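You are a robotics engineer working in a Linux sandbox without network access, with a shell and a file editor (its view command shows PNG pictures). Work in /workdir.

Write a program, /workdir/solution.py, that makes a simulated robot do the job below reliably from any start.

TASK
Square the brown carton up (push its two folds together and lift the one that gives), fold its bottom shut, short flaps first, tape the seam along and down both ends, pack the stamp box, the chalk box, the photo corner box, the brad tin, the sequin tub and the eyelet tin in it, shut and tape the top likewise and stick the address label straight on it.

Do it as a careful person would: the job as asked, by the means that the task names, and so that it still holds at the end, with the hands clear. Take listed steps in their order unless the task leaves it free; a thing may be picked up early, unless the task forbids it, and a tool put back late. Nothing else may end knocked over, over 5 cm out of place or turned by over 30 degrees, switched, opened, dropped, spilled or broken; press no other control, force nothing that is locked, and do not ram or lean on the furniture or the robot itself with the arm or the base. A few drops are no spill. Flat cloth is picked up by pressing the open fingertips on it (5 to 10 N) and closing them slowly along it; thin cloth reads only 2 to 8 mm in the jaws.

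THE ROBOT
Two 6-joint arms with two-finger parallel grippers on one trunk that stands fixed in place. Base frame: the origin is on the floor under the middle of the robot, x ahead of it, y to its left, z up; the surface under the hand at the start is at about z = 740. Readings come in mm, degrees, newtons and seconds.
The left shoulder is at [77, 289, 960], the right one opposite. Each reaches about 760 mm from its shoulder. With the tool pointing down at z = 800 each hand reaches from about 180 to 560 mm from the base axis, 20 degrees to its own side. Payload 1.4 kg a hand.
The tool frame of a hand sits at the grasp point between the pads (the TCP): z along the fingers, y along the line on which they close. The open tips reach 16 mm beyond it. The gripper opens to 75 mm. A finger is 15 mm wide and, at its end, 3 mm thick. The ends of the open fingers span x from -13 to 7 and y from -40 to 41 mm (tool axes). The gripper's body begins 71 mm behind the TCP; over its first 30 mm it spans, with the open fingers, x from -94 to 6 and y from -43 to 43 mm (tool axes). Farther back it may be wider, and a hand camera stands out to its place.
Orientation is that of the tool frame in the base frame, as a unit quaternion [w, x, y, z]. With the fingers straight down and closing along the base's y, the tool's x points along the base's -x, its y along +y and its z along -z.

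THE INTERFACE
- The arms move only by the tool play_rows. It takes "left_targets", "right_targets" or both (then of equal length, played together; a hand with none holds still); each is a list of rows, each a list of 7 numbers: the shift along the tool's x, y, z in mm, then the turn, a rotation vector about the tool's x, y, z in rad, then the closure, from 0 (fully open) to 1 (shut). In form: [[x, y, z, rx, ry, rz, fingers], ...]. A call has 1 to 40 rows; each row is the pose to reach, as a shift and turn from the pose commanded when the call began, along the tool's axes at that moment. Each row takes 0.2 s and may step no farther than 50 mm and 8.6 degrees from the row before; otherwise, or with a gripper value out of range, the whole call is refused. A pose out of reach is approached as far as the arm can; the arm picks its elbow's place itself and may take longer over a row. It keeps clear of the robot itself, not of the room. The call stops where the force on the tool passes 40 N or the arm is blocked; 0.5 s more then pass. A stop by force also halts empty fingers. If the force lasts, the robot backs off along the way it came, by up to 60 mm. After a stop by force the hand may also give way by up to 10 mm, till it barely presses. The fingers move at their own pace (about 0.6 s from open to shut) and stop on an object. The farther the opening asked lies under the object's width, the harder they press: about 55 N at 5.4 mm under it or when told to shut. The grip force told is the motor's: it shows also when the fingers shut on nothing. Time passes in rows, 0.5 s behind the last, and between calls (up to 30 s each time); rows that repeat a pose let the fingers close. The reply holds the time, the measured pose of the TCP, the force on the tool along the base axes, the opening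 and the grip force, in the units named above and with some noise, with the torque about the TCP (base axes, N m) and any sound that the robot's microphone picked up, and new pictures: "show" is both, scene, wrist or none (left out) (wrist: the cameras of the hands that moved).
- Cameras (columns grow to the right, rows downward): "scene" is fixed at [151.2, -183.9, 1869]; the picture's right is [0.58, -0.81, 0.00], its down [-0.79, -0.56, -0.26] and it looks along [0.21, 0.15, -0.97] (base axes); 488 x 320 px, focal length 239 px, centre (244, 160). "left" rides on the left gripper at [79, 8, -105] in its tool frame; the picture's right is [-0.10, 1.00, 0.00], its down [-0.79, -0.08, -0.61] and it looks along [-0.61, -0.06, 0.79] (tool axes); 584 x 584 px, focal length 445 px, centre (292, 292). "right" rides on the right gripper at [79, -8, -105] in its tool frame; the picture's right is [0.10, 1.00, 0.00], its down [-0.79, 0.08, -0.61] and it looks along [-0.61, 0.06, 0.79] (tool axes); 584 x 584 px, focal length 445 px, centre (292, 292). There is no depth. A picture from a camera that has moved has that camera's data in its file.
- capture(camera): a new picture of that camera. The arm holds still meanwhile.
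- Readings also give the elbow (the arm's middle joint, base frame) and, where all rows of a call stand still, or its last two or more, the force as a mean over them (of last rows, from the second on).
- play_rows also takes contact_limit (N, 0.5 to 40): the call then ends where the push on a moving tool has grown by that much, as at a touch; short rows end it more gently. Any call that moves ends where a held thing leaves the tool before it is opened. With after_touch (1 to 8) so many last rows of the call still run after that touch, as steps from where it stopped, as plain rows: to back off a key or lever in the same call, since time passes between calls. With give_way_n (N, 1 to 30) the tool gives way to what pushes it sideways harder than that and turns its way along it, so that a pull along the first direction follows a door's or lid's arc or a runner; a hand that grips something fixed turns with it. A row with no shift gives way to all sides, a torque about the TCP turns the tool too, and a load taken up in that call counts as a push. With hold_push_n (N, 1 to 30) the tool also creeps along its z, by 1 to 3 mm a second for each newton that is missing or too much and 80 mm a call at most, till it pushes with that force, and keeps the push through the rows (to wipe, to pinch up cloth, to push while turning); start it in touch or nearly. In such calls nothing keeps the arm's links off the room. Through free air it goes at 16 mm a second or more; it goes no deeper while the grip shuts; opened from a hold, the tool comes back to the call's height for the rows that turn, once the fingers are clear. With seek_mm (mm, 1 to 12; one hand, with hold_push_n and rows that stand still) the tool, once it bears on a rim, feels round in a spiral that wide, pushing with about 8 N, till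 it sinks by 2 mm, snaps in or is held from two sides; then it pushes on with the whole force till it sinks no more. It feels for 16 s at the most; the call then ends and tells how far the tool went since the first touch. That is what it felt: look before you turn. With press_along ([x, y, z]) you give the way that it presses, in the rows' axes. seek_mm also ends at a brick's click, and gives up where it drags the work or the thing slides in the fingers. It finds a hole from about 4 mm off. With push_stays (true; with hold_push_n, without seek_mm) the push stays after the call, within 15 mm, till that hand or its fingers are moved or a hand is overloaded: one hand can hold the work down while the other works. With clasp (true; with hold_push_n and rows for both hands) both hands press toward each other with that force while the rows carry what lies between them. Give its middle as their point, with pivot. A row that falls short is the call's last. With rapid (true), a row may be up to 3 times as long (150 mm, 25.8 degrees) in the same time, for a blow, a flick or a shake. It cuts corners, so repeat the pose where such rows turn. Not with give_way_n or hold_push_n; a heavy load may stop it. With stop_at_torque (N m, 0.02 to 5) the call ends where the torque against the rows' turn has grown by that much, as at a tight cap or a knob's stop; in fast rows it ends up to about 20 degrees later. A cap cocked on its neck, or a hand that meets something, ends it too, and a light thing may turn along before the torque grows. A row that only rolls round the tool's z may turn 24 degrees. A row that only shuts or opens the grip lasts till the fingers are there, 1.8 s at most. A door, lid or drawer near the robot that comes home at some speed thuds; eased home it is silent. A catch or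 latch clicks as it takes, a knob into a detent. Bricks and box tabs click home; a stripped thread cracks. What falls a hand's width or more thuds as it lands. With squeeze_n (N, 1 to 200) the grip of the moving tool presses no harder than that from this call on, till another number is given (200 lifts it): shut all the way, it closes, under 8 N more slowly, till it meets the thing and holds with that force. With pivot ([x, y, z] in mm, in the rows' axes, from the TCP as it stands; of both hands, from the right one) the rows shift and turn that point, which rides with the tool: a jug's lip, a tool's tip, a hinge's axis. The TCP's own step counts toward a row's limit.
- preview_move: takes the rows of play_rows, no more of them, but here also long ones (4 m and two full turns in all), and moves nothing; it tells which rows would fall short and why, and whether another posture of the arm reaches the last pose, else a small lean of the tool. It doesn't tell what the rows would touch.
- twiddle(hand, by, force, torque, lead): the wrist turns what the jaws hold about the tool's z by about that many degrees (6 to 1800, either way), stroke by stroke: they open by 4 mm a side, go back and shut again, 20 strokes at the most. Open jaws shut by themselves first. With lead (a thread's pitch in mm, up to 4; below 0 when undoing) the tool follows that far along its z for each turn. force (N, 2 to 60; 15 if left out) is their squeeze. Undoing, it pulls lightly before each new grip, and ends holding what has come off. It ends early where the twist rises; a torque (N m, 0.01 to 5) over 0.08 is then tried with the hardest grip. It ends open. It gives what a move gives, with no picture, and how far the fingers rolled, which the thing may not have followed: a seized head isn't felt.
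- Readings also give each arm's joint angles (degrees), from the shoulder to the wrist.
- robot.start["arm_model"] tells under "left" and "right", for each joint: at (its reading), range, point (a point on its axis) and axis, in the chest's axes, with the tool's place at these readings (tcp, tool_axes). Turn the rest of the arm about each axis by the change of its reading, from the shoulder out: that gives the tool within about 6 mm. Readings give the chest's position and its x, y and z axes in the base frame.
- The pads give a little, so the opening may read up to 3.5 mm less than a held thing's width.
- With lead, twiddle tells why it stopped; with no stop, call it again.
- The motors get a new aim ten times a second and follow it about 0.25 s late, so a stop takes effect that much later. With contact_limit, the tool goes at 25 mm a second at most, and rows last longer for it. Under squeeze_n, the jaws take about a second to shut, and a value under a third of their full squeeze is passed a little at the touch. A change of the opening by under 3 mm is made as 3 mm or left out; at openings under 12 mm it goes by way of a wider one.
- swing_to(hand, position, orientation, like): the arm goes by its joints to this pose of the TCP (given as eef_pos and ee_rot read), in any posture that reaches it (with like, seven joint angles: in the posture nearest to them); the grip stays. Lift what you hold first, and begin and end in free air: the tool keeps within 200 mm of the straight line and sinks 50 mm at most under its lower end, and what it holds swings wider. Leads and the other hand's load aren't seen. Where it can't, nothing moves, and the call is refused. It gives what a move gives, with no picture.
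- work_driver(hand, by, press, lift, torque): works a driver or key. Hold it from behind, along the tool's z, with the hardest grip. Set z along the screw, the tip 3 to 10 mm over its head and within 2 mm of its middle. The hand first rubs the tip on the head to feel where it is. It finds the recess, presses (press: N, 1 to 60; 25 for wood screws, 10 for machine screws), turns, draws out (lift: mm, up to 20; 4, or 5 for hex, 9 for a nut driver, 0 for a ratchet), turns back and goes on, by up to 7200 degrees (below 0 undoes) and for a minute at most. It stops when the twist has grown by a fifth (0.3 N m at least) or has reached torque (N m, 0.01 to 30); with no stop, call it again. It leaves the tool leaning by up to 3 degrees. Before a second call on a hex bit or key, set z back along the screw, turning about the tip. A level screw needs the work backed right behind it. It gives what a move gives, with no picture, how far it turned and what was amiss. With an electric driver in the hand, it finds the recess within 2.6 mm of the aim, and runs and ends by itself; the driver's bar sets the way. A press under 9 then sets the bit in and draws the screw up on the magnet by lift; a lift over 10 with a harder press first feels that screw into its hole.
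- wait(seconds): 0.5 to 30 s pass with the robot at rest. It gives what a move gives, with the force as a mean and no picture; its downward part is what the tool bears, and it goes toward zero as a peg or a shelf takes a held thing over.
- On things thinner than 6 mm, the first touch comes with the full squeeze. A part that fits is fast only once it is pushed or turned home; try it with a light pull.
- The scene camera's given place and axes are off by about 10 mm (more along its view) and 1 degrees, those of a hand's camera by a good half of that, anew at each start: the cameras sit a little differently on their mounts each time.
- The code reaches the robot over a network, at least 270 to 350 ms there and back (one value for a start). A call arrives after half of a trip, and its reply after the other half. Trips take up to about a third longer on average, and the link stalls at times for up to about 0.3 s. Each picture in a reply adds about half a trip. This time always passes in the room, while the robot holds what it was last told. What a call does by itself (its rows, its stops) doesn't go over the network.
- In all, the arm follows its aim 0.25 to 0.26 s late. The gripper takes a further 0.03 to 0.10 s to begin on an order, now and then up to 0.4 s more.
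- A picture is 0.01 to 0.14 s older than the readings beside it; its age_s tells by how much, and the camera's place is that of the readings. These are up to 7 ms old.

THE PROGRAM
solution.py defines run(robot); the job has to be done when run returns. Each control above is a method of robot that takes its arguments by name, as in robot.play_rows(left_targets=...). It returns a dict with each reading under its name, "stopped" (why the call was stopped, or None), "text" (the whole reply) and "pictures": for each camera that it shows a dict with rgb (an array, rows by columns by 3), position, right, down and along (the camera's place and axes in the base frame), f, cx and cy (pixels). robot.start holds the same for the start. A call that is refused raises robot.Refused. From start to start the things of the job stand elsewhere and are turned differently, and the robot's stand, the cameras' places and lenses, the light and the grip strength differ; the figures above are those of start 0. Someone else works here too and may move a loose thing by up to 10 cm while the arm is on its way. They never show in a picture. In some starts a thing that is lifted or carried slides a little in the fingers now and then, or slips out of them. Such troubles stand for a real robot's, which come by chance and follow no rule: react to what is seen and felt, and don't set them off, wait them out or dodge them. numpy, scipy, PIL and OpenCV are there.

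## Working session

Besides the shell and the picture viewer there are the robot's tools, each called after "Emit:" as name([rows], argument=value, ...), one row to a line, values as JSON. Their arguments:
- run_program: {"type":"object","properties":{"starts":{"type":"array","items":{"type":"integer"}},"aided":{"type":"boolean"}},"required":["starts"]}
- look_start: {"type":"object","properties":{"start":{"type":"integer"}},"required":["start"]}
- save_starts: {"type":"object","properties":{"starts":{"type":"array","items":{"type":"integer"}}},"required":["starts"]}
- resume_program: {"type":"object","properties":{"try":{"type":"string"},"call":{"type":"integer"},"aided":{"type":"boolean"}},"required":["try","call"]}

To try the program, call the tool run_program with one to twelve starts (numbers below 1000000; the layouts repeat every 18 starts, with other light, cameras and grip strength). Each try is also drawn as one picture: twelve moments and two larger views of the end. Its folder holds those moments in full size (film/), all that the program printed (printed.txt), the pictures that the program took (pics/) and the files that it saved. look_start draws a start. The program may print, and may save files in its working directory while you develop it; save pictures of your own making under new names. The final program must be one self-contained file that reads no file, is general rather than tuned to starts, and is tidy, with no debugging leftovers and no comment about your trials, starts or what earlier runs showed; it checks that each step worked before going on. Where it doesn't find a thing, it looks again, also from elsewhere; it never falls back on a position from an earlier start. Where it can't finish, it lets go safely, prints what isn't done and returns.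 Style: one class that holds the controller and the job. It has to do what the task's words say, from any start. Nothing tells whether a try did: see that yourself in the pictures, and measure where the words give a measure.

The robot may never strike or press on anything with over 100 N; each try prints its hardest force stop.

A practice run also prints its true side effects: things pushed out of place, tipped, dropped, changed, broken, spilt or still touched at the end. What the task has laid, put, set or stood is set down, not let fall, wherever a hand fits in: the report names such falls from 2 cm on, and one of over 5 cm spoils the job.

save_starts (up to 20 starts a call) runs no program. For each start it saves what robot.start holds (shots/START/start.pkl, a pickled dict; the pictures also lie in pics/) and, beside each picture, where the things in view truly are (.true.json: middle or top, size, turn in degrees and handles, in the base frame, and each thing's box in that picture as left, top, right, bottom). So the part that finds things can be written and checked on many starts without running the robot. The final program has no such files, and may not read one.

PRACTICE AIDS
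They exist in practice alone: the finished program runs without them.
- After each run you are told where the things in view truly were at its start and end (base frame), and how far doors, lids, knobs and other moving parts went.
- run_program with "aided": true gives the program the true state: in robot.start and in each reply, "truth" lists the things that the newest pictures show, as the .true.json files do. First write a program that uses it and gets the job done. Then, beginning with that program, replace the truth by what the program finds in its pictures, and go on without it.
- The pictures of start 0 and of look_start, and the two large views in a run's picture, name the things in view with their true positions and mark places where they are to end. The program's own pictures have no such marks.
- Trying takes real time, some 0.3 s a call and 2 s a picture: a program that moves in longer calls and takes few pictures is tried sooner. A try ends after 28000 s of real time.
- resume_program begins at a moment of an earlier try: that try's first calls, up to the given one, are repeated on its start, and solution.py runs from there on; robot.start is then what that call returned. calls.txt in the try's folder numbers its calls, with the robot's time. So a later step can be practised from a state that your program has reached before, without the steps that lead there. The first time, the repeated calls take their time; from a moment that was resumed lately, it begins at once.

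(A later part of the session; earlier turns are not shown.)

```bash
cd /workdir; cat src/d_motion.py src/k_pack.py src/l_label.py src/y_job.py
```

```text
# ---------------------------------------------------------------------- the joints

# A joint comes to rest behind its command, and yields to a load in its servo and in its gear (N mm per rad).
FRICTION_LAG = np.radians([0.28, 0.05, 1.05, 1.2, 1.0, 0.85])
DROOP = np.radians([0.0, -0.17, -0.18, 0.0, 0.0, 0.0])
BACKLASH = np.radians([0.12, 0.1, 0.04, 0.19, 0.2, 0.13])
SERVO_STIFFNESS = vec(80, 80, 80, 10, 10, 10) * 1000
GEAR_STIFFNESS = vec(570, 570, 570, 130, 130, 130) * 1000
LONGEST_LEAD = 62.0
NO_PUSH = np.zeros(3)

# What a hand is told: the TCP's place and axes, the closure, and the force that it is to exert.
Aim = namedtuple("Aim", "p R grip push", defaults=(None,) * 4)
# What a hand holds, in the tool frame: the thing's own origin and axes, its balls, its weight and where that acts.
Held = namedtuple("Held", "name width origin axes balls weight centre")
NOTHING = Held(None, 0.0, np.zeros(3), np.eye(3), NO_BALLS, 0.0, np.zeros(3))


def lag_limit(q):
    """How far a command leads a moving joint; the shoulder's friction grows with the arm's reach."""
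    lever = 5.4 * UPPER_ARM * np.sin(q[1]) + 3.7 * (FOREARM @ [np.cos(q[1] + q[2]), np.sin(q[1] + q[2])] + 20)
    return FRICTION_LAG + BACKLASH + np.radians([0, abs(lever) / 1000, 0, 0, 0, 0])


class Trouble(Exception):
    """A step of the job has failed."""


class Job:
    """The controller of both arms and the steps of the job."""

    def __init__(self, robot):
        self.robot = robot
        self.reading = dict(robot.start)
        self.random = np.random.default_rng(0)
        self.arm = dict(RATED)
        self.command = {hand: self.joints(hand) for hand in HANDS}
        self.lag = {hand: np.zeros(6) for hand in HANDS}
        self.trim = {hand: np.zeros(6) for hand in HANDS}
        self.held = {hand: NOTHING for hand in HANDS}
        self.contact = {hand: FINGERTIP for hand in HANDS}
        self.aim = {hand: Aim(*self.pose(hand), 0.0, NO_PUSH) for hand in HANDS}
        self.blocks = {"table": Block(vec(500, 0, TABLE - 100), np.eye(3), vec(900, 1500, 100))}
        self.mount, self.blind, self.cast = {}, {}, {}
        self.doubts = []
        self.mat = self.box = self.gun_home = self.label = None

    # ---------------------------------------------------------------- readings

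    def read_pose(self, hand):
        w, x, y, z = self.reading[hand + "_ee_rot"]
        return vec(*self.reading[hand + "_eef_pos"]), Rotation.from_quat([x, y, z, w]).as_matrix()

    def joints(self, hand):
        """The motors' angles; the tool's pose tells them more finely than their own readings."""
        q = inverse(RATED[hand], *self.read_pose(hand))[0]
        told = np.array(self.reading[hand + "_joint angles"])[[0, 1, 3, 4, 5, 6]] - [0, 0, 90, 0, 90, 0]
        told = np.radians(told * ([-1, 1, 1, 1, 1, -1] if hand == "left" else [1, 1, 1, 1, -1, 1]))
        return q if np.abs(q - told).max() < 0.004 else told

    def flex(self, hand, q):
        """How far the links sag behind the motors under their own weight and a held thing's."""
        weight, centre = self.held[hand][-2:]
        own = torques(RATED[hand], q, vec(-20, 0, -90), -8 * Z) * [0, 0, 0, 1, 1, 1] + [0, 9000 * np.sin(q[1]), 0, 0, 0, 0]
        return (own + torques(RATED[hand], q, centre, -weight * Z)) / GEAR_STIFFNESS

    def links(self, hand):
        q = self.joints(hand)
        return q + self.flex(hand, q) - BACKLASH * np.clip(self.lag[hand] / lag_limit(q), -1, 1)

    def pose(self, hand):
        """Where the tool truly is, as far as the calibration tells."""
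        return forward(self.arm[hand], self.links(hand))[:2]

    def touch_point(self, hand):
        p, R = self.pose(hand)
        return p + R @ self.contact[hand]

    def miss(self, hand):
        """From where the tool's point of contact is aimed to where it is."""
        aim = self.aim[hand]
        return self.touch_point(hand) - aim.p - aim.R @ self.contact[hand]

    def width(self, hand):
        return self.reading[hand + "_width"]

    def heard(self, sound):
        return any(sound in line for line in self.reading["text"].splitlines() if line.startswith("heard"))

    def note(self, reply):
        self.reading.update(reply)
        return reply

    def pause(self, seconds):
        for _ in range(int(np.ceil(seconds / 30))):
            self.note(self.robot.wait(seconds=min(seconds, 30)))

    # ------------------------------------------------------------------ motion

    def give(self, hand, q, lag, push):
        """The share of a push for which the command may lead the tool without counting as blocked, and that lead."""
        p, _, points, axes = forward(self.arm[hand], q)
        shares, shift = np.linspace(1, 0, 21), torques(self.arm[hand], q, self.contact[hand], push) / SERVO_STIFFNESS
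        lengths = np.linalg.norm((lag + np.outer(shares, shift)) @ cross(axes, p - points), axis=1)
        share = shares[np.argmax(lengths < LONGEST_LEAD + 3.3 * np.linalg.norm(push))]
        return share, share * shift

    def lead(self, hand, q, lag, push):
        """The command that brings the links to q against their friction, the held load and a push."""
        weight, centre = self.held[hand][-2:]
        bear = torques(self.arm[hand], q, centre, weight * Z) / SERVO_STIFFNESS
        return q - self.flex(hand, q) + lag + DROOP + self.trim[hand] + bear + self.give(hand, q, lag, push)[1]

    def anchor(self, hand):
        """Takes the place where a free hand has come to rest as its aim, so that the next move makes up for the miss."""
        q = self.links(hand)
        self.aim[hand] = Aim(*self.pose(hand), *self.aim[hand][2:])
        miss = self.command[hand] - self.lead(hand, q, self.lag[hand], self.aim[hand].push)
        self.trim[hand] = np.clip(self.trim[hand] + miss, -0.03, 0.03)

    def adopt(self, hand, command):
        self.command[hand] = command
        self.lag[hand] = np.clip(command - self.joints(hand), -lag_limit(command), lag_limit(command))
        self.trim[hand] = np.zeros(6)
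        self.aim[hand] = Aim(*self.pose(hand), self.aim[hand].grip, NO_PUSH)

    def commands(self, hand, path):
        """The command, the lag and the aim of each row of a path, after those of the present."""
        arm, lag = self.arm[hand], self.lag[hand]
        rows, before = [(self.command[hand], lag, self.aim[hand])], inverse(arm, *self.aim[hand][:2])[0]
        for aim in path:
            q, room = inverse(arm, aim.p, aim.R)
            if room < -2 or gap_to_robot(arm, arm_balls(arm, q, hand_balls(aim.grip))) < -3:
                raise Trouble(f"the {hand} hand cannot reach {np.round(aim.p)}")
            lag = np.clip(lag + 5 * (q - before), -lag_limit(q), lag_limit(q))
            rows.append((np.clip(self.lead(hand, q, lag, aim.push), *(JOINT_RANGE + [0.01, -0.01]).T), lag, aim))
            before = q
        return rows

    @staticmethod
    def split_long_rows(rows):
        split = {hand: own[:1] for hand, own in rows.items()}
        for i in range(1, len(next(iter(rows.values())))):
            parts = 1
            for hand, own in rows.items():
                (pa, Ra), (pb, Rb) = (forward(RATED[hand], own[k][0])[:2] for k in (i - 1, i))
                parts = max(parts, int(max(np.linalg.norm(pb - pa) / 47, angle_between(Ra, Rb) / 8.1)) + 1)
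            for (hand, own), k in product(rows.items(), range(1, parts + 1)):
                split[hand].append((own[i - 1][0] + (own[i][0] - own[i - 1][0]) * k / parts, *own[i][1:]))
        return split

    def play(self, paths, **options):
        """Plays aims, one a row, leading each joint by its friction and its load."""
        rows = self.split_long_rows({hand: self.commands(hand, path) for hand, path in paths.items()})
        for first in range(1, len(next(iter(rows.values()))), 40):
            targets = {}
            for hand, own in rows.items():
                p0, R0 = forward(RATED[hand], self.command[hand])[:2]
                poses = [(*forward(RATED[hand], command)[:2], aim.grip) for command, _, aim in own[first:first + 40]]
                targets[hand + "_targets"] = [[*(p - p0) @ R0, *rotvec(R0.T @ R), grip] for p, R, grip in poses]
            try:
                reply = self.note(self.robot.play_rows(**targets, **options))
            except self.robot.Refused as refusal:
                raise Trouble(f"a move was refused ({refusal})")
            stop = reply["stopped"] or "out of reach" in reply["text"] and "a pose was out of reach"
            for hand, own in rows.items():
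                played = own[first - 1:first + 40]
                self.command[hand], self.lag[hand], self.aim[hand] = played[-1]
                if stop:
                    self.recover_command(hand, played)
            if stop:
                for hand in HANDS if "now the measured one" in reply["text"] else ():
                    self.adopt(hand, self.joints(hand))
                raise Trouble(f"a move was stopped ({stop})")

    def recover_command(self, hand, played):
        """After a stop the command lies on the rows' line, as far along as the tool got."""
        here = self.read_pose(hand)

        def distance(row):
            p, R = forward(RATED[hand], row[0])[:2]
            return np.hypot(np.linalg.norm(p - here[0]), angle_between(R, here[1]))
        line = [(a[0] + part * (b[0] - a[0]), b[2]) for a, b in zip(played, played[1:]) for part in np.linspace(0, 1, 25)]
        command, self.aim[hand] = min(line, key=distance)
        self.adopt(hand, command)

    def move(self, ways, speed=150.0, rest=1, arcs=False, exact=False, **options):
        """Moves each hand through its waypoints (the fields of Aim; None keeps a value), all hands together.

        The way between two waypoints is straight, or with arcs straight in the joints' angles.
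        With exact, the hands begin in free air and make up for what they have missed so far.
        """
        for hand in ways if exact else ():
            self.anchor(hand)
        now, paths = {hand: self.aim[hand] for hand in ways}, {hand: [] for hand in ways}
        for i in range(max(len(way) for way in ways.values())):
            goal, steps = {}, 1
            for hand, way in ways.items():
                a = now[hand]
                b = goal[hand] = Aim(*(old if new is None else new for old, new in zip(a, Aim(*way[min(i, len(way) - 1)]))))
                length = max(np.linalg.norm(b.p - a.p), 5 * angle_between(b.R, a.R) * min(1.0, speed / 100))
                steps = max(steps, int(np.ceil(max(length / (0.2 * speed), np.linalg.norm(b.push - a.push) / 3))))
            for hand in ways:
                a, b, arm = now[hand], goal[hand], self.arm[hand]
                qa, qb, twist = inverse(arm, a.p, a.R)[0], inverse(arm, b.p, b.R)[0], np.degrees(rotvec(b.R @ a.R.T))
                for part in np.arange(1, steps + 1) / steps:
                    straight = a.p + part * (b.p - a.p), turn(twist, part) @ a.R
                    pose = forward(arm, qa + part * (qb - qa))[:2] if arcs and part < 1 else straight
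                    paths[hand].append(Aim(*pose, b.grip, a.push + part * (b.push - a.push)))
            now = goal
        self.play({hand: path + path[-1:] * rest for hand, path in paths.items()}, **options)

    def go(self, hand, *waypoints, **options):
        self.move({hand: waypoints}, **options)

    def both(self, *stages, **options):
        """Moves the hands together through stages, each of which holds the left one's aim and the right one's."""
        self.move(dict(zip(HANDS, zip(*stages))), **options)

    def grip(self, hand, closure, **options):
        self.go(hand, Aim(grip=closure), rest=5, **options)

    # -------------------------------------------------------------- free space

    def body(self, hand):
        aim = self.aim[hand]
        tool = np.vstack([hand_balls(aim.grip), self.held[hand].balls])
        return arm_balls(self.arm[hand], inverse(self.arm[hand], aim.p, aim.R)[0], tool)

    def obstacles(self, ignore=()):
        return stacked([block for name, block in self.blocks.items() if not name.startswith(ignore)])

    def gauge(self, hand, grip, ignore=(), alone=False):
        """A function of a hand's joint angles that tells how clear it is of all things and, unless alone, of the other arm."""
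        own, theirs = np.vstack([hand_balls(grip), self.held[hand].balls]), self.body(OTHER[hand])
        blocks = self.obstacles(ignore)

        def gap(q):
            balls = arm_balls(self.arm[hand], q, own)
            return min(gap_to_blocks(balls, blocks), gap_to_robot(self.arm[hand], balls), np.inf if alone else gap_between(balls, theirs) - 15)
        return gap

    def room(self, hand, grip, ignore=(), alone=False):
        """A function of a hand's pose that tells the room around it; below 0 where it touches or is out of reach."""
        gap = self.gauge(hand, grip, ignore, alone)

        def room(p, R, *_):
            q, reach = inverse(self.arm[hand], p, R)
            return min(gap(q), 3 * reach) if reach > 0 else 3 * reach - 10
        return room

    def travel(self, hand, p, R, grip=None, speed=200.0):
        """Takes a hand through free air to a pose, round whatever is in the way; its fingers open only there."""
        arm, now = self.arm[hand], self.aim[hand]
        grip = now.grip if grip is None else grip
        start, (goal, reach) = inverse(arm, now.p, now.R)[0], inverse(arm, p, R)
        if reach < 0:
            raise Trouble(f"the {hand} hand cannot reach {np.round(p)}")
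        way = find_way(start, goal, self.gauge(hand, now.grip), self.random)
        if way is None:
            raise Trouble(f"the {hand} hand finds no way to {np.round(p)}")
        self.trim[hand] = np.zeros(6)
        waypoints = [Aim(*forward(arm, q)[:2], max(grip, now.grip), NO_PUSH) for q in way[1:]]
        self.go(hand, *waypoints, Aim(grip=grip), speed=speed, rest=4 if grip < now.grip else 2, arcs=True)

    # -------------------------------------------------------------- the packing

    def turn_upright(self):
        """Tips the carton twice, from bottom up to bottom down."""
        self.set_box(facing(self.box, 0))
        while self.box.lower[1] < 45:
            self.turn_over(Y, vec(0, 0, -9.5), self.work_place(0))
            if self.box.tipped[2, 2] < -0.5:
                self.set_box(self.box._replace(tipped=STANDING, upper=OPEN, lower=SHUT))

    def check_packing(self):
        for name in ITEMS:
            self.blocks.pop(name, None)

    def turn_for_packing(self):
        self.drag(self.work_place(-60))

    def pack(self, name):
        item = ITEMS[name]
        if not self.carrier(name) and abs(self.reach_for(name)[2] - item.tilt) > 12:
            self.set_aside(name)
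        hand, tilt = self.take_item(name)
        slot = vec(self.box.x, self.box.y, CARTON_FLOOR) + turn(Z, self.box.yaw) @ vec(*item.slot, 0)
        self.set_item_down(hand, slot, self.box.yaw + item.facing, tilt)

    # --------------------------------------------------------------- the label

    @staticmethod
    def label_aim(point, yaw, pitch, swing, roll, grip=1.0):
        """Fingertips at a point, one over the other, on a label that points along a yaw."""
        R = turn(Z, yaw) @ turn(Y, pitch) @ turn(Z, swing) @ frame(X, roll * Y)
        return Aim(tip_at(point, R), R, grip, NO_PUSH)

    def peeling_aims(self, pitch, swing, roll):
        x, y, yaw = self.label
        lip = vec(x, y, LABEL_HEIGHT) - 33 * heading(yaw)
        return lambda along, up, grip=1.0: self.label_aim(lip + along * heading(yaw) + up * Z, yaw, pitch, swing, roll, grip)

    def laying_aims(self, across, swing, roll):
        middle, yaw = top_of(self.box) + across * heading(self.box.yaw + 90), self.box.yaw
        return lambda along, up, grip=1.0: self.label_aim(middle + along * heading(yaw) + up * Z, yaw, 30, swing, roll, grip)

    def plan_label(self):
        """The pitch for taking the label, the flap to lay it on, and the hand's swing and roll for both."""
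        room, over_box = self.room("right", 0.4, ("feeder",), True), self.room("right", 1.0, ("box",), True)

        def rooms(option):
            pitch, across, *hold = option
            peel, lay = self.peeling_aims(pitch, *hold), self.laying_aims(across, *hold)
            yield from (room(*peel(*step)) for step in ((-5, 0), (-45, 0), (-65, 100)))
            yield from (over_box(*lay(*step)) for step in ((-35, 110), (-40, 7), (-100, 30)))
        options = product(range(20, 61, 5), (-37, 37), range(-45, 46, 5), (-1, 1))
        option, room = roomiest([(0.3 * abs(way[0] - 25) + 0.25 * abs(way[2]) + 0.03 * way[1], way) for way in options], rooms, 20)
        if room < 0:
            raise Trouble("the label is out of reach")
        return option

    def stick_label(self):
        self.set_box(facing(self.box, 20))
        self.rest("left")
        self.search("feeder")
        pitch, across, *hold = self.plan_label()
        peel, lay = self.peeling_aims(pitch, *hold), self.laying_aims(across, *hold)
        self.travel("right", *peel(-45, 0, 0.4)[:3])
        self.go("right", peel(-28, 0, 0.4), speed=60, rest=3, exact=True)
        self.go("right", peel(-5, 0, 0.4), speed=40, rest=3, exact=True)
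        self.grip("right", 1.0, squeeze_n=200)
        self.go("right", peel(-15, 15), peel(-42, 50), peel(-65, 100), speed=30, rest=3)
        R = self.aim["right"].R
        self.hold("right", "label", FINGERTIP, R.T @ turn(Z, self.label[2]) @ turn(Y, pitch), LABEL_BALLS, 0.0, np.zeros(3))
        self.travel("right", *lay(-35, 110)[:3])
        self.held["right"] = NOTHING
        self.go("right", lay(-30, 75), speed=50, rest=3, exact=True)
        self.go("right", lay(-26, 55), lay(-33, 35), lay(-39, 18), lay(-40, 7), speed=40, rest=2)
        self.dab(35, across)
        self.go("right", lay(-40, 9, 0.85), rest=4)
        self.go("right", lay(-60, 8, 0.85), lay(-80, 10, 0.85), lay(-100, 30, 0.85), speed=30, rest=2)
        self.rest("right")
        for along, side in product((-42, 0, 42), (-20, 20)):
            self.go("left", Aim(push=NO_PUSH), Aim(self.aim["left"].p + 30 * Z), speed=100)
            self.dab(along, across + side)
        self.go("left", Aim(push=NO_PUSH), Aim(self.aim["left"].p + 50 * Z), speed=100)

    def dab(self, along, across):
        """Presses the left fingertips on a point of the carton's top."""
        point, room = top_of(self.box) + turn(Z, self.box.yaw) @ vec(along, across, 0), self.room("left", 0.8, ("box",))
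        aim = lambda lean, up, press=0.0: Aim(tip_at(point + up * Z, down(*lean)), down(*lean), 0.8, -press * Z)
        options = [(0.1 * abs(yaw + 40) + 0.2 * abs(tilt - 30), (yaw, tilt)) for yaw in range(-100, 41, 10) for tilt in range(0, 56, 5)]
        lean = roomiest(options, lambda lean: (room(*aim(lean, up)) for up in (0, 30)), 45)[0]
        self.travel("left", *aim(lean, 30)[:3])
        self.go("left", aim(lean, 4), aim(lean, 0, 5), speed=50, rest=3, exact=True)

    # ----------------------------------------------------------------- the job

    def let_go(self):
        """Takes all pushes off, opens the fingers unless they carry something, and backs both hands off."""
        for hand in HANDS:
            held = self.held[hand]
            if held.name and self.width(hand) < held.width - 8:
                self.held[hand] = NOTHING
            if not self.held[hand].name:
                self.contact[hand] = FINGERTIP
        try:
            self.move({hand: [Aim(push=NO_PUSH)] for hand in HANDS})
            for hand in HANDS:
                self.adopt(hand, self.command[hand])
                if not self.held[hand].name and self.width(hand) > 2:
                    self.grip(hand, min(self.aim[hand].grip, opening(self.width(hand) + 20)), squeeze_n=200)
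                p, R, grip, _ = self.aim[hand]
                room, back = self.room(hand, grip), -R[:, 2]
                shifts = [(0, 0 * Z), (0, 50 * Z), (0, 50 * back), (0, 30 * (back + Z)), (5, 50 * unit(back * [1, 1, 0] + 1e-6))]
                shift = roomiest(shifts, lambda shift: (room(p + part * shift, R) + 20 * (1 - part) for part in (1, 0.5)))[0]
                self.go(hand, Aim(p + shift), speed=60)
        except Trouble as trouble:
            print(f"While letting go, {trouble}.")

    def attempt(self, step, *args):
        """Does a step; after a trouble it lets go, looks at the carton again and tries anew."""
        for tries in range(4):
            try:
                if tries and self.box is not None:
                    self.inspect(self.box, *self.doubts)
                self.doubts = []
                return step(*args)
            except Trouble as trouble:
                print(f"In {step.__name__}, {trouble}.")
                self.let_go()
        raise Trouble(f"{step.__name__} has failed")

    def steps(self):
        """The job's steps in their order, each with what it is called and its arguments."""
        closing = lambda end: [(f"folding the {end}'s short flaps", self.fold_short_flaps), (f"folding the {end}'s long flaps", self.fold_long_flaps),
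                               (f"taping the {end}", self.tape_seam)]
        return [("finding the things", self.find_things), ("moving the tape gun aside", self.park_gun),
                *[(f"moving the {name} aside", self.clear_away, name) for name in ITEMS],
                ("squaring the carton up", self.square_up), ("standing it bottom up", self.stand_up), *closing("bottom"),
                ("turning it upright", self.turn_upright), ("turning it for packing", self.turn_for_packing),
                *[(f"packing the {name}", self.pack, name) for name in ITEMS], ("looking into the carton", self.check_packing), *closing("top"),
                ("sticking the label on", self.stick_label), ("putting the tape gun back", self.return_gun)]
```

```bash
cd /workdir; cat src/g_handle.py; cat dev/gs.py dev/g5.py dev/mk2.sh
```

```text
    # ------------------------------------------------------- taking and putting

    def hold(self, hand, name, origin, axes, balls, weight, centre):
        """Notes what a hand holds, from the thing's own frame in the tool frame and its balls and weight in that frame."""
        self.held[hand] = Held(name, self.width(hand), origin, axes, moved(balls, origin, axes), weight, origin + axes @ centre)
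        self.blocks.pop(name, None)

    def carrier(self, name):
        return next((hand for hand in HANDS if self.held[hand].name == name), None)

    def approach(self, name, plan, grip):
        """Brings open fingers round a thing. The plan gives the hand and its pose; it is made anew where the thing is seen to have moved."""
        if name not in self.blocks:
            self.search(name)
        for _ in range(4):
            (hand, p, R), before = plan(), self.blocks[name]
            self.rest(OTHER[hand])
            self.travel(hand, p + 70 * Z, R, grip)
            if not self.find(name, [self.snap(hand)]):
                self.search(name)
            now = self.blocks[name]
            shift, twist = (now.centre - before.centre) * [1, 1, 0], wrap(yaw_of(now) - yaw_of(before), 180)
            if np.linalg.norm(shift) < 8 and abs(twist) < 6 and np.linalg.norm(self.aim[hand].p - p - 70 * Z) < 1:
                p, R = before.centre + shift + turn(Z, twist) @ (p - before.centre), turn(Z, twist) @ R
                self.go(hand, Aim(p + 30 * Z, R), speed=70, rest=3, exact=True)
                self.go(hand, Aim(p), speed=50, rest=3, exact=True)
                if np.linalg.norm(self.miss(hand)) > 9:
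                    raise Trouble(f"the fingers do not get round the {name}")
                return hand
        raise Trouble(f"the {name} does not stay in its place")

    def seize(self, hand, name, width, force):
        self.grip(hand, 1.0, squeeze_n=force)
        if not -7 < self.width(hand) - width < 4:
            raise Trouble(f"the {name} is not between the fingers")

    def release(self, hand, grip):
        self.held[hand] = self.held[hand]._replace(weight=0.0)
        self.grip(hand, grip, squeeze_n=200)
        self.held[hand], self.contact[hand] = NOTHING, FINGERTIP

    # The items.

    @staticmethod
    def item_grasp(name, centre, yaw, tilt):
        item, R = ITEMS[name], down(yaw, tilt)
        pads = centre + (item.size[2] / 2 - 12) * Z + (8 * np.tan(np.radians(tilt)) - item.behind) * heading(yaw)
        return pads - 12 * R[:, 2], R

    def grasp_rooms(self, hand, name):
        """A function of an item's middle and the tool's yaw and tilt that yields the room on the way down to it."""
        grip = opening(ITEMS[name].size[1] + 24)
        room, over_table = self.room(hand, grip, (name, "table"), True), self.room(hand, grip, (name,), True)

        def rooms(*grasp):
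            p, R = self.item_grasp(name, *grasp)
            yield over_table(p, R) + 10
            yield from (room(p + up * Z, R) for up in (0, 70, 35))
        return rooms

    def plan_grasp(self, name, block):
        """The hand, yaw and tilt for taking an item, as near as can be to the tilt that packs it level; and their room."""
        rooms = {hand: self.grasp_rooms(hand, name) for hand in HANDS}
        yaws = range(-180, 180, 10) if is_round(name) else (yaw_of(block), yaw_of(block) + 180)
        options = [(0.25 * abs(tilt - ITEMS[name].tilt) + 6 * (SIDE[hand] * (block.centre[1] - 100) < 0), (hand, yaw, tilt))
                   for hand in HANDS for yaw in yaws for tilt in range(-12, 61, 3)]
        return roomiest(options, lambda grasp: rooms[grasp[0]](block.centre, *grasp[1:]), 14)

    def table_room(self, name, block, spaces=(), slack=0.0):
        """How clear a thing that lay like that would be of the others, of some spaces and, with some slack, of the table's edge."""
        rim, others = footprint_balls(block), [block for key, block in self.blocks.items() if not key.startswith((name, "table"))]
        return min(gap_to_blocks(rim, stacked([*others, *spaces])), rim[:, 0].min() - self.mat[0] + EDGE_BEFORE_MAT + slack)

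    def shift_item(self, name):
        """Drags an item under two fingertips to a place where the fingers can get round it."""
        block, grip = self.blocks[name], opening(14)
        rooms = {hand: self.room(hand, grip, (name,), True) for hand in HANDS}
        shifted = lambda shift: block._replace(centre=block.centre + shift)

        def aim(yaw, tilt, shift, push=NO_PUSH):
            return Aim(tip_at(block.centre + block.half[2] * Z + shift, down(yaw, tilt)), down(yaw, tilt), grip, push)

        def plan_press(shift):
            options = [(0.1 * abs(tilt), (hand, yaw, tilt)) for hand in HANDS for yaw in range(-120, 121, 20) for tilt in range(-20, 46, 5)]
            return roomiest(options, lambda way: (rooms[way[0]](*aim(*way[1:], at)) for at in (0, shift, 45 * Z, shift + 45 * Z)), 14)

        def shift_rooms(shift):
            yield from (self.table_room(name, shifted(part * shift)) + 12 * (1 - part) for part in (1, 0.7, 0.4))
            yield self.plan_grasp(name, shifted(shift))[1]
            yield plan_press(shift)[1]
        options = [(0.04 * length, length * heading(way)) for length in (45, 70, 100, 130) for way in range(0, 360, 20)]
        shift, room = roomiest(options, shift_rooms, 14)
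        if room < 1:
            raise Trouble(f"the {name} is out of reach")
        hand, *lean = plan_press(shift)[0]
        self.rest(OTHER[hand])
        self.travel(hand, *aim(*lean, 45 * Z)[:3])
        self.go(hand, aim(*lean, 4 * Z), aim(*lean, 0, -3 * Z), speed=60, exact=True)
        self.go(hand, *[aim(*lean, part * shift, unit(shift) - 3 * Z) for part in (0.2, 1)], speed=40, rest=2)
        self.go(hand, aim(*lean, shift), aim(*lean, shift + 45 * Z), speed=80)
        self.blocks[name] = shifted(shift)
        self.search(name)

    def reach_for(self, name):
        """The hand, yaw and tilt for taking an item, which is first dragged clear where it must be."""
        if name not in self.blocks:
            self.search(name)
        for _ in range(3):
            grasp, room = self.plan_grasp(name, self.blocks[name])
            if room > 3:
                return grasp
            self.shift_item(name)
        raise Trouble(f"the {name} is out of reach")

    def take_item(self, name):
        """Lifts an item, and gives the hand and its tilt."""
        def plan():
            hand, *lean = self.reach_for(name)
            return hand, *self.item_grasp(name, self.blocks[name].centre, *lean)
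        hand, width = self.carrier(name), ITEMS[name].size[1]
        if not hand:
            hand = self.approach(name, plan, opening(width + 24))
            self.seize(hand, name, width, 25)
            p, R = self.pose(hand)
            axes = R.T @ frame(Z, cross(R[:, 1], Z))
            self.hold(hand, name, (self.blocks[name].centre - p) @ R * [1, 0, 1], axes, item_balls(name), 0.6, np.zeros(3))
            self.go(hand, Aim(self.aim[hand].p + 70 * Z), speed=100)
        return hand, np.degrees(np.arcsin(self.held[hand].axes[2, 0]))

    def set_item_down(self, hand, place, yaw, tilt):
        """Lowers the held item, as level as the room allows, to a place on the table or on the carton's floor."""
        held = self.held[hand]
        size = ITEMS[held.name].size
        grip = opening(size[1] + 8)
        room = self.room(hand, grip, ("table",))

        def lowest(x):
            R = down(yaw + x[0], x[1], x[2])
            height = abs(x[3]) + 6 - ((held.balls[:, :3] - held.origin) @ R[2]).min()
            return place + vec(x[4], x[5], height) - R @ held.origin, R, height - size[2] / 2

        def merit(x):
            p, R, fall = lowest(x)
            return min(room(p, R), 7) - 0.2 * fall - 0.4 * max(0, fall - 16) - 0.3 * np.hypot(*x[4:]) - (0.02 if is_round(held.name) else 0.15) * abs(x[0])
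        best = climb(merit, (0, tilt, 0, 8, 0, 0), (6, 6, 10, 6, 4, 4), self.random, 20)[0]
        way, last = [lowest(best)[:2]], np.r_[lowest(best)[0][:2], best[:3]]
        while way[-1][0][2] < place[2] + (70 if place[2] < MAT_TOP + 1 else 225):
            pose = lambda x: (vec(*x[:2], way[-1][0][2] + 25), down(yaw + x[2], *x[3:]))
            last = climb(lambda x: min(room(*pose(x)), 25) - 0.012 * ((x - last) ** 2).sum(), last, (4, 4, 3, 4, 4), self.random, 8)[0]
            way.append(pose(last))
        if min(room(*pose) for pose in way) < -1:
            raise Trouble(f"there is no room for the {held.name}")
        self.travel(hand, *way[-1], speed=150)
        for i in range(len(way) - 2, -1, -2):
            self.go(hand, *way[max(i - 1, 0):i + 1][::-1], speed=60, rest=3, exact=True)
            if np.linalg.norm(self.miss(hand)) > 14:
                raise Trouble(f"the {held.name} is caught on its way down")
        self.release(hand, grip)
        self.blocks[held.name] = Block(place + vec(*best[4:], size[2] / 2), turn(Z, yaw + best[0]), size / 2)
        self.go(hand, *way[1:], speed=80)

    def set_aside(self, name):
        """Puts an item on a free place beside the working space, from which it can be taken with the tilt for packing."""
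        hand, tilt = self.take_item(name)
        item, rooms, spaces = ITEMS[name], self.grasp_rooms(hand, name), self.working_space()

        def place_rooms(option):
            centre, yaw = option
            yield self.table_room(name, Block(centre, turn(Z, yaw), item.size / 2), spaces) / 2.5
            yield from rooms(centre, yaw, tilt)
            yield from rooms(centre, yaw, item.tilt)
        places = cuboid(range(220, 640, 20), SIDE[hand] * np.arange(230, 620, 20), (TABLE + item.size[2] / 2,))
        options = [(0.01 * abs(abs(centre[1]) - 330), (centre, yaw)) for centre in places for yaw in range(-120, 121, 30)]
        (centre, yaw), room = roomiest(options, place_rooms, 14)
        if room < 2:
            raise Trouble(f"there is no free place for the {name}")
        self.set_item_down(hand, vec(*centre[:2], TABLE), yaw, tilt)

    def working_space(self):
        """The strip of table on which the carton is worked; while it is flat, also its way there and the room for bracing it."""
        space = [Block(vec(500, 55, TABLE), np.eye(3), vec(400, 245, 50))]
        if self.box.skew < 45:
            space.append(Block(vec(self.squaring_place()[0], 300, TABLE), np.eye(3), vec(110, 55, 50)))
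            space += [Block(vec(x, y, TABLE), turn(Z, yaw), vec(200, 145, 50)) for x, y, yaw in np.linspace(self.box[:3], self.squaring_place(), 5)]
        return space

    def clear_away(self, name):
        if name not in self.blocks or gap_to_blocks(footprint_balls(self.blocks[name]), stacked(self.working_space())) < 0:
            self.set_aside(name)

    # The tape gun. For taping the hand holds it reversed, with the camera over the roll.

    @staticmethod
    def gun_grasp(place, reverse):
        R = turn(Z, place[2])
        return vec(*place[:2], GUN_HEIGHT) + R @ (vec(25, 0, -9) if reverse else vec(15, 0, -8)), R @ down(180 * reverse)

    def take_gun(self, reverse):
        if not self.carrier("gun"):
            self.approach("gun", lambda: ("left", *self.gun_grasp(gun_place(self.blocks["gun"]), reverse)), 0.2)
            self.seize("left", "gun", 20, 200)
            place, (p, R) = gun_place(self.blocks["gun"]), self.pose("left")
            self.hold_gun((vec(*place[:2], GUN_HEIGHT) - p) @ R * [1, 0, 1], down(180 * reverse).T)
            self.go("left", Aim(self.aim["left"].p + 70 * Z), speed=100)

    def hold_gun(self, origin, axes):
        self.hold("left", "gun", origin, axes, GUN_BALLS, *GUN_WEIGHT)
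        self.contact["left"] = origin + axes @ ROLLER

    def lay_gun(self, place):
        held = self.held["left"]
        R = turn(Z, place[2]) @ held.axes.T
        p = vec(*place[:2], GUN_HEIGHT) - R @ held.origin
        self.travel("left", p + 50 * Z, R, speed=150)
        self.go("left", Aim(p + 2 * Z), speed=60, exact=True)
        self.held["left"] = held._replace(weight=0.0)
        self.go("left", Aim(p - 2 * Z), speed=40)
        self.release("left", 0.2)
        self.blocks["gun"] = gun_block(*place)
        self.go("left", Aim(p + 70 * Z), speed=100)

    def parking_place(self):
        """A free place beside the working space where the left hand can take the gun either way round."""
        room = self.room("left", 0.2, ("gun", "table"), True)

        def rooms(place):
            yield from (room(p + up * Z, R) for p, R in (self.gun_grasp(place, way) for way in (True, False)) for up in (0, 70))
            yield self.table_room("gun", gun_block(*place), self.working_space()) / 2.5 + 6
        places = cuboid(range(260, 500, 10), range(400, 560, 15), range(70, 131, 10))
        return roomiest([(0.02 * np.linalg.norm(place - [330, 450, 90]), place) for place in places], rooms, 25)[0]

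    def park_gun(self):
        self.take_gun(False)
        self.lay_gun(self.parking_place())

    def return_gun(self):
        self.take_gun(False)
        self.lay_gun(self.gun_home)
def steps_until(j,last,verbose={}):
    for i,(tag,f,*args) in enumerate(j.steps()):
        if getattr(j,'stage',0)<=i<=last:
            j.stage=i;VERBOSE[0]=verbose.get(i,0);j.attempt(f,*args);j.stage=i+1
    print('time',j.reading['time'])
def experiment(j):
    j.check_packing();j.stage=23
    steps_until(j,26,{23:2,24:2,25:1})
#!/bin/bash
cd /workdir/dev; cat ../src/[a-y]_*.py dev2.py "$@" > /workdir/solution.py; python3 -m py_compile /workdir/solution.py
```

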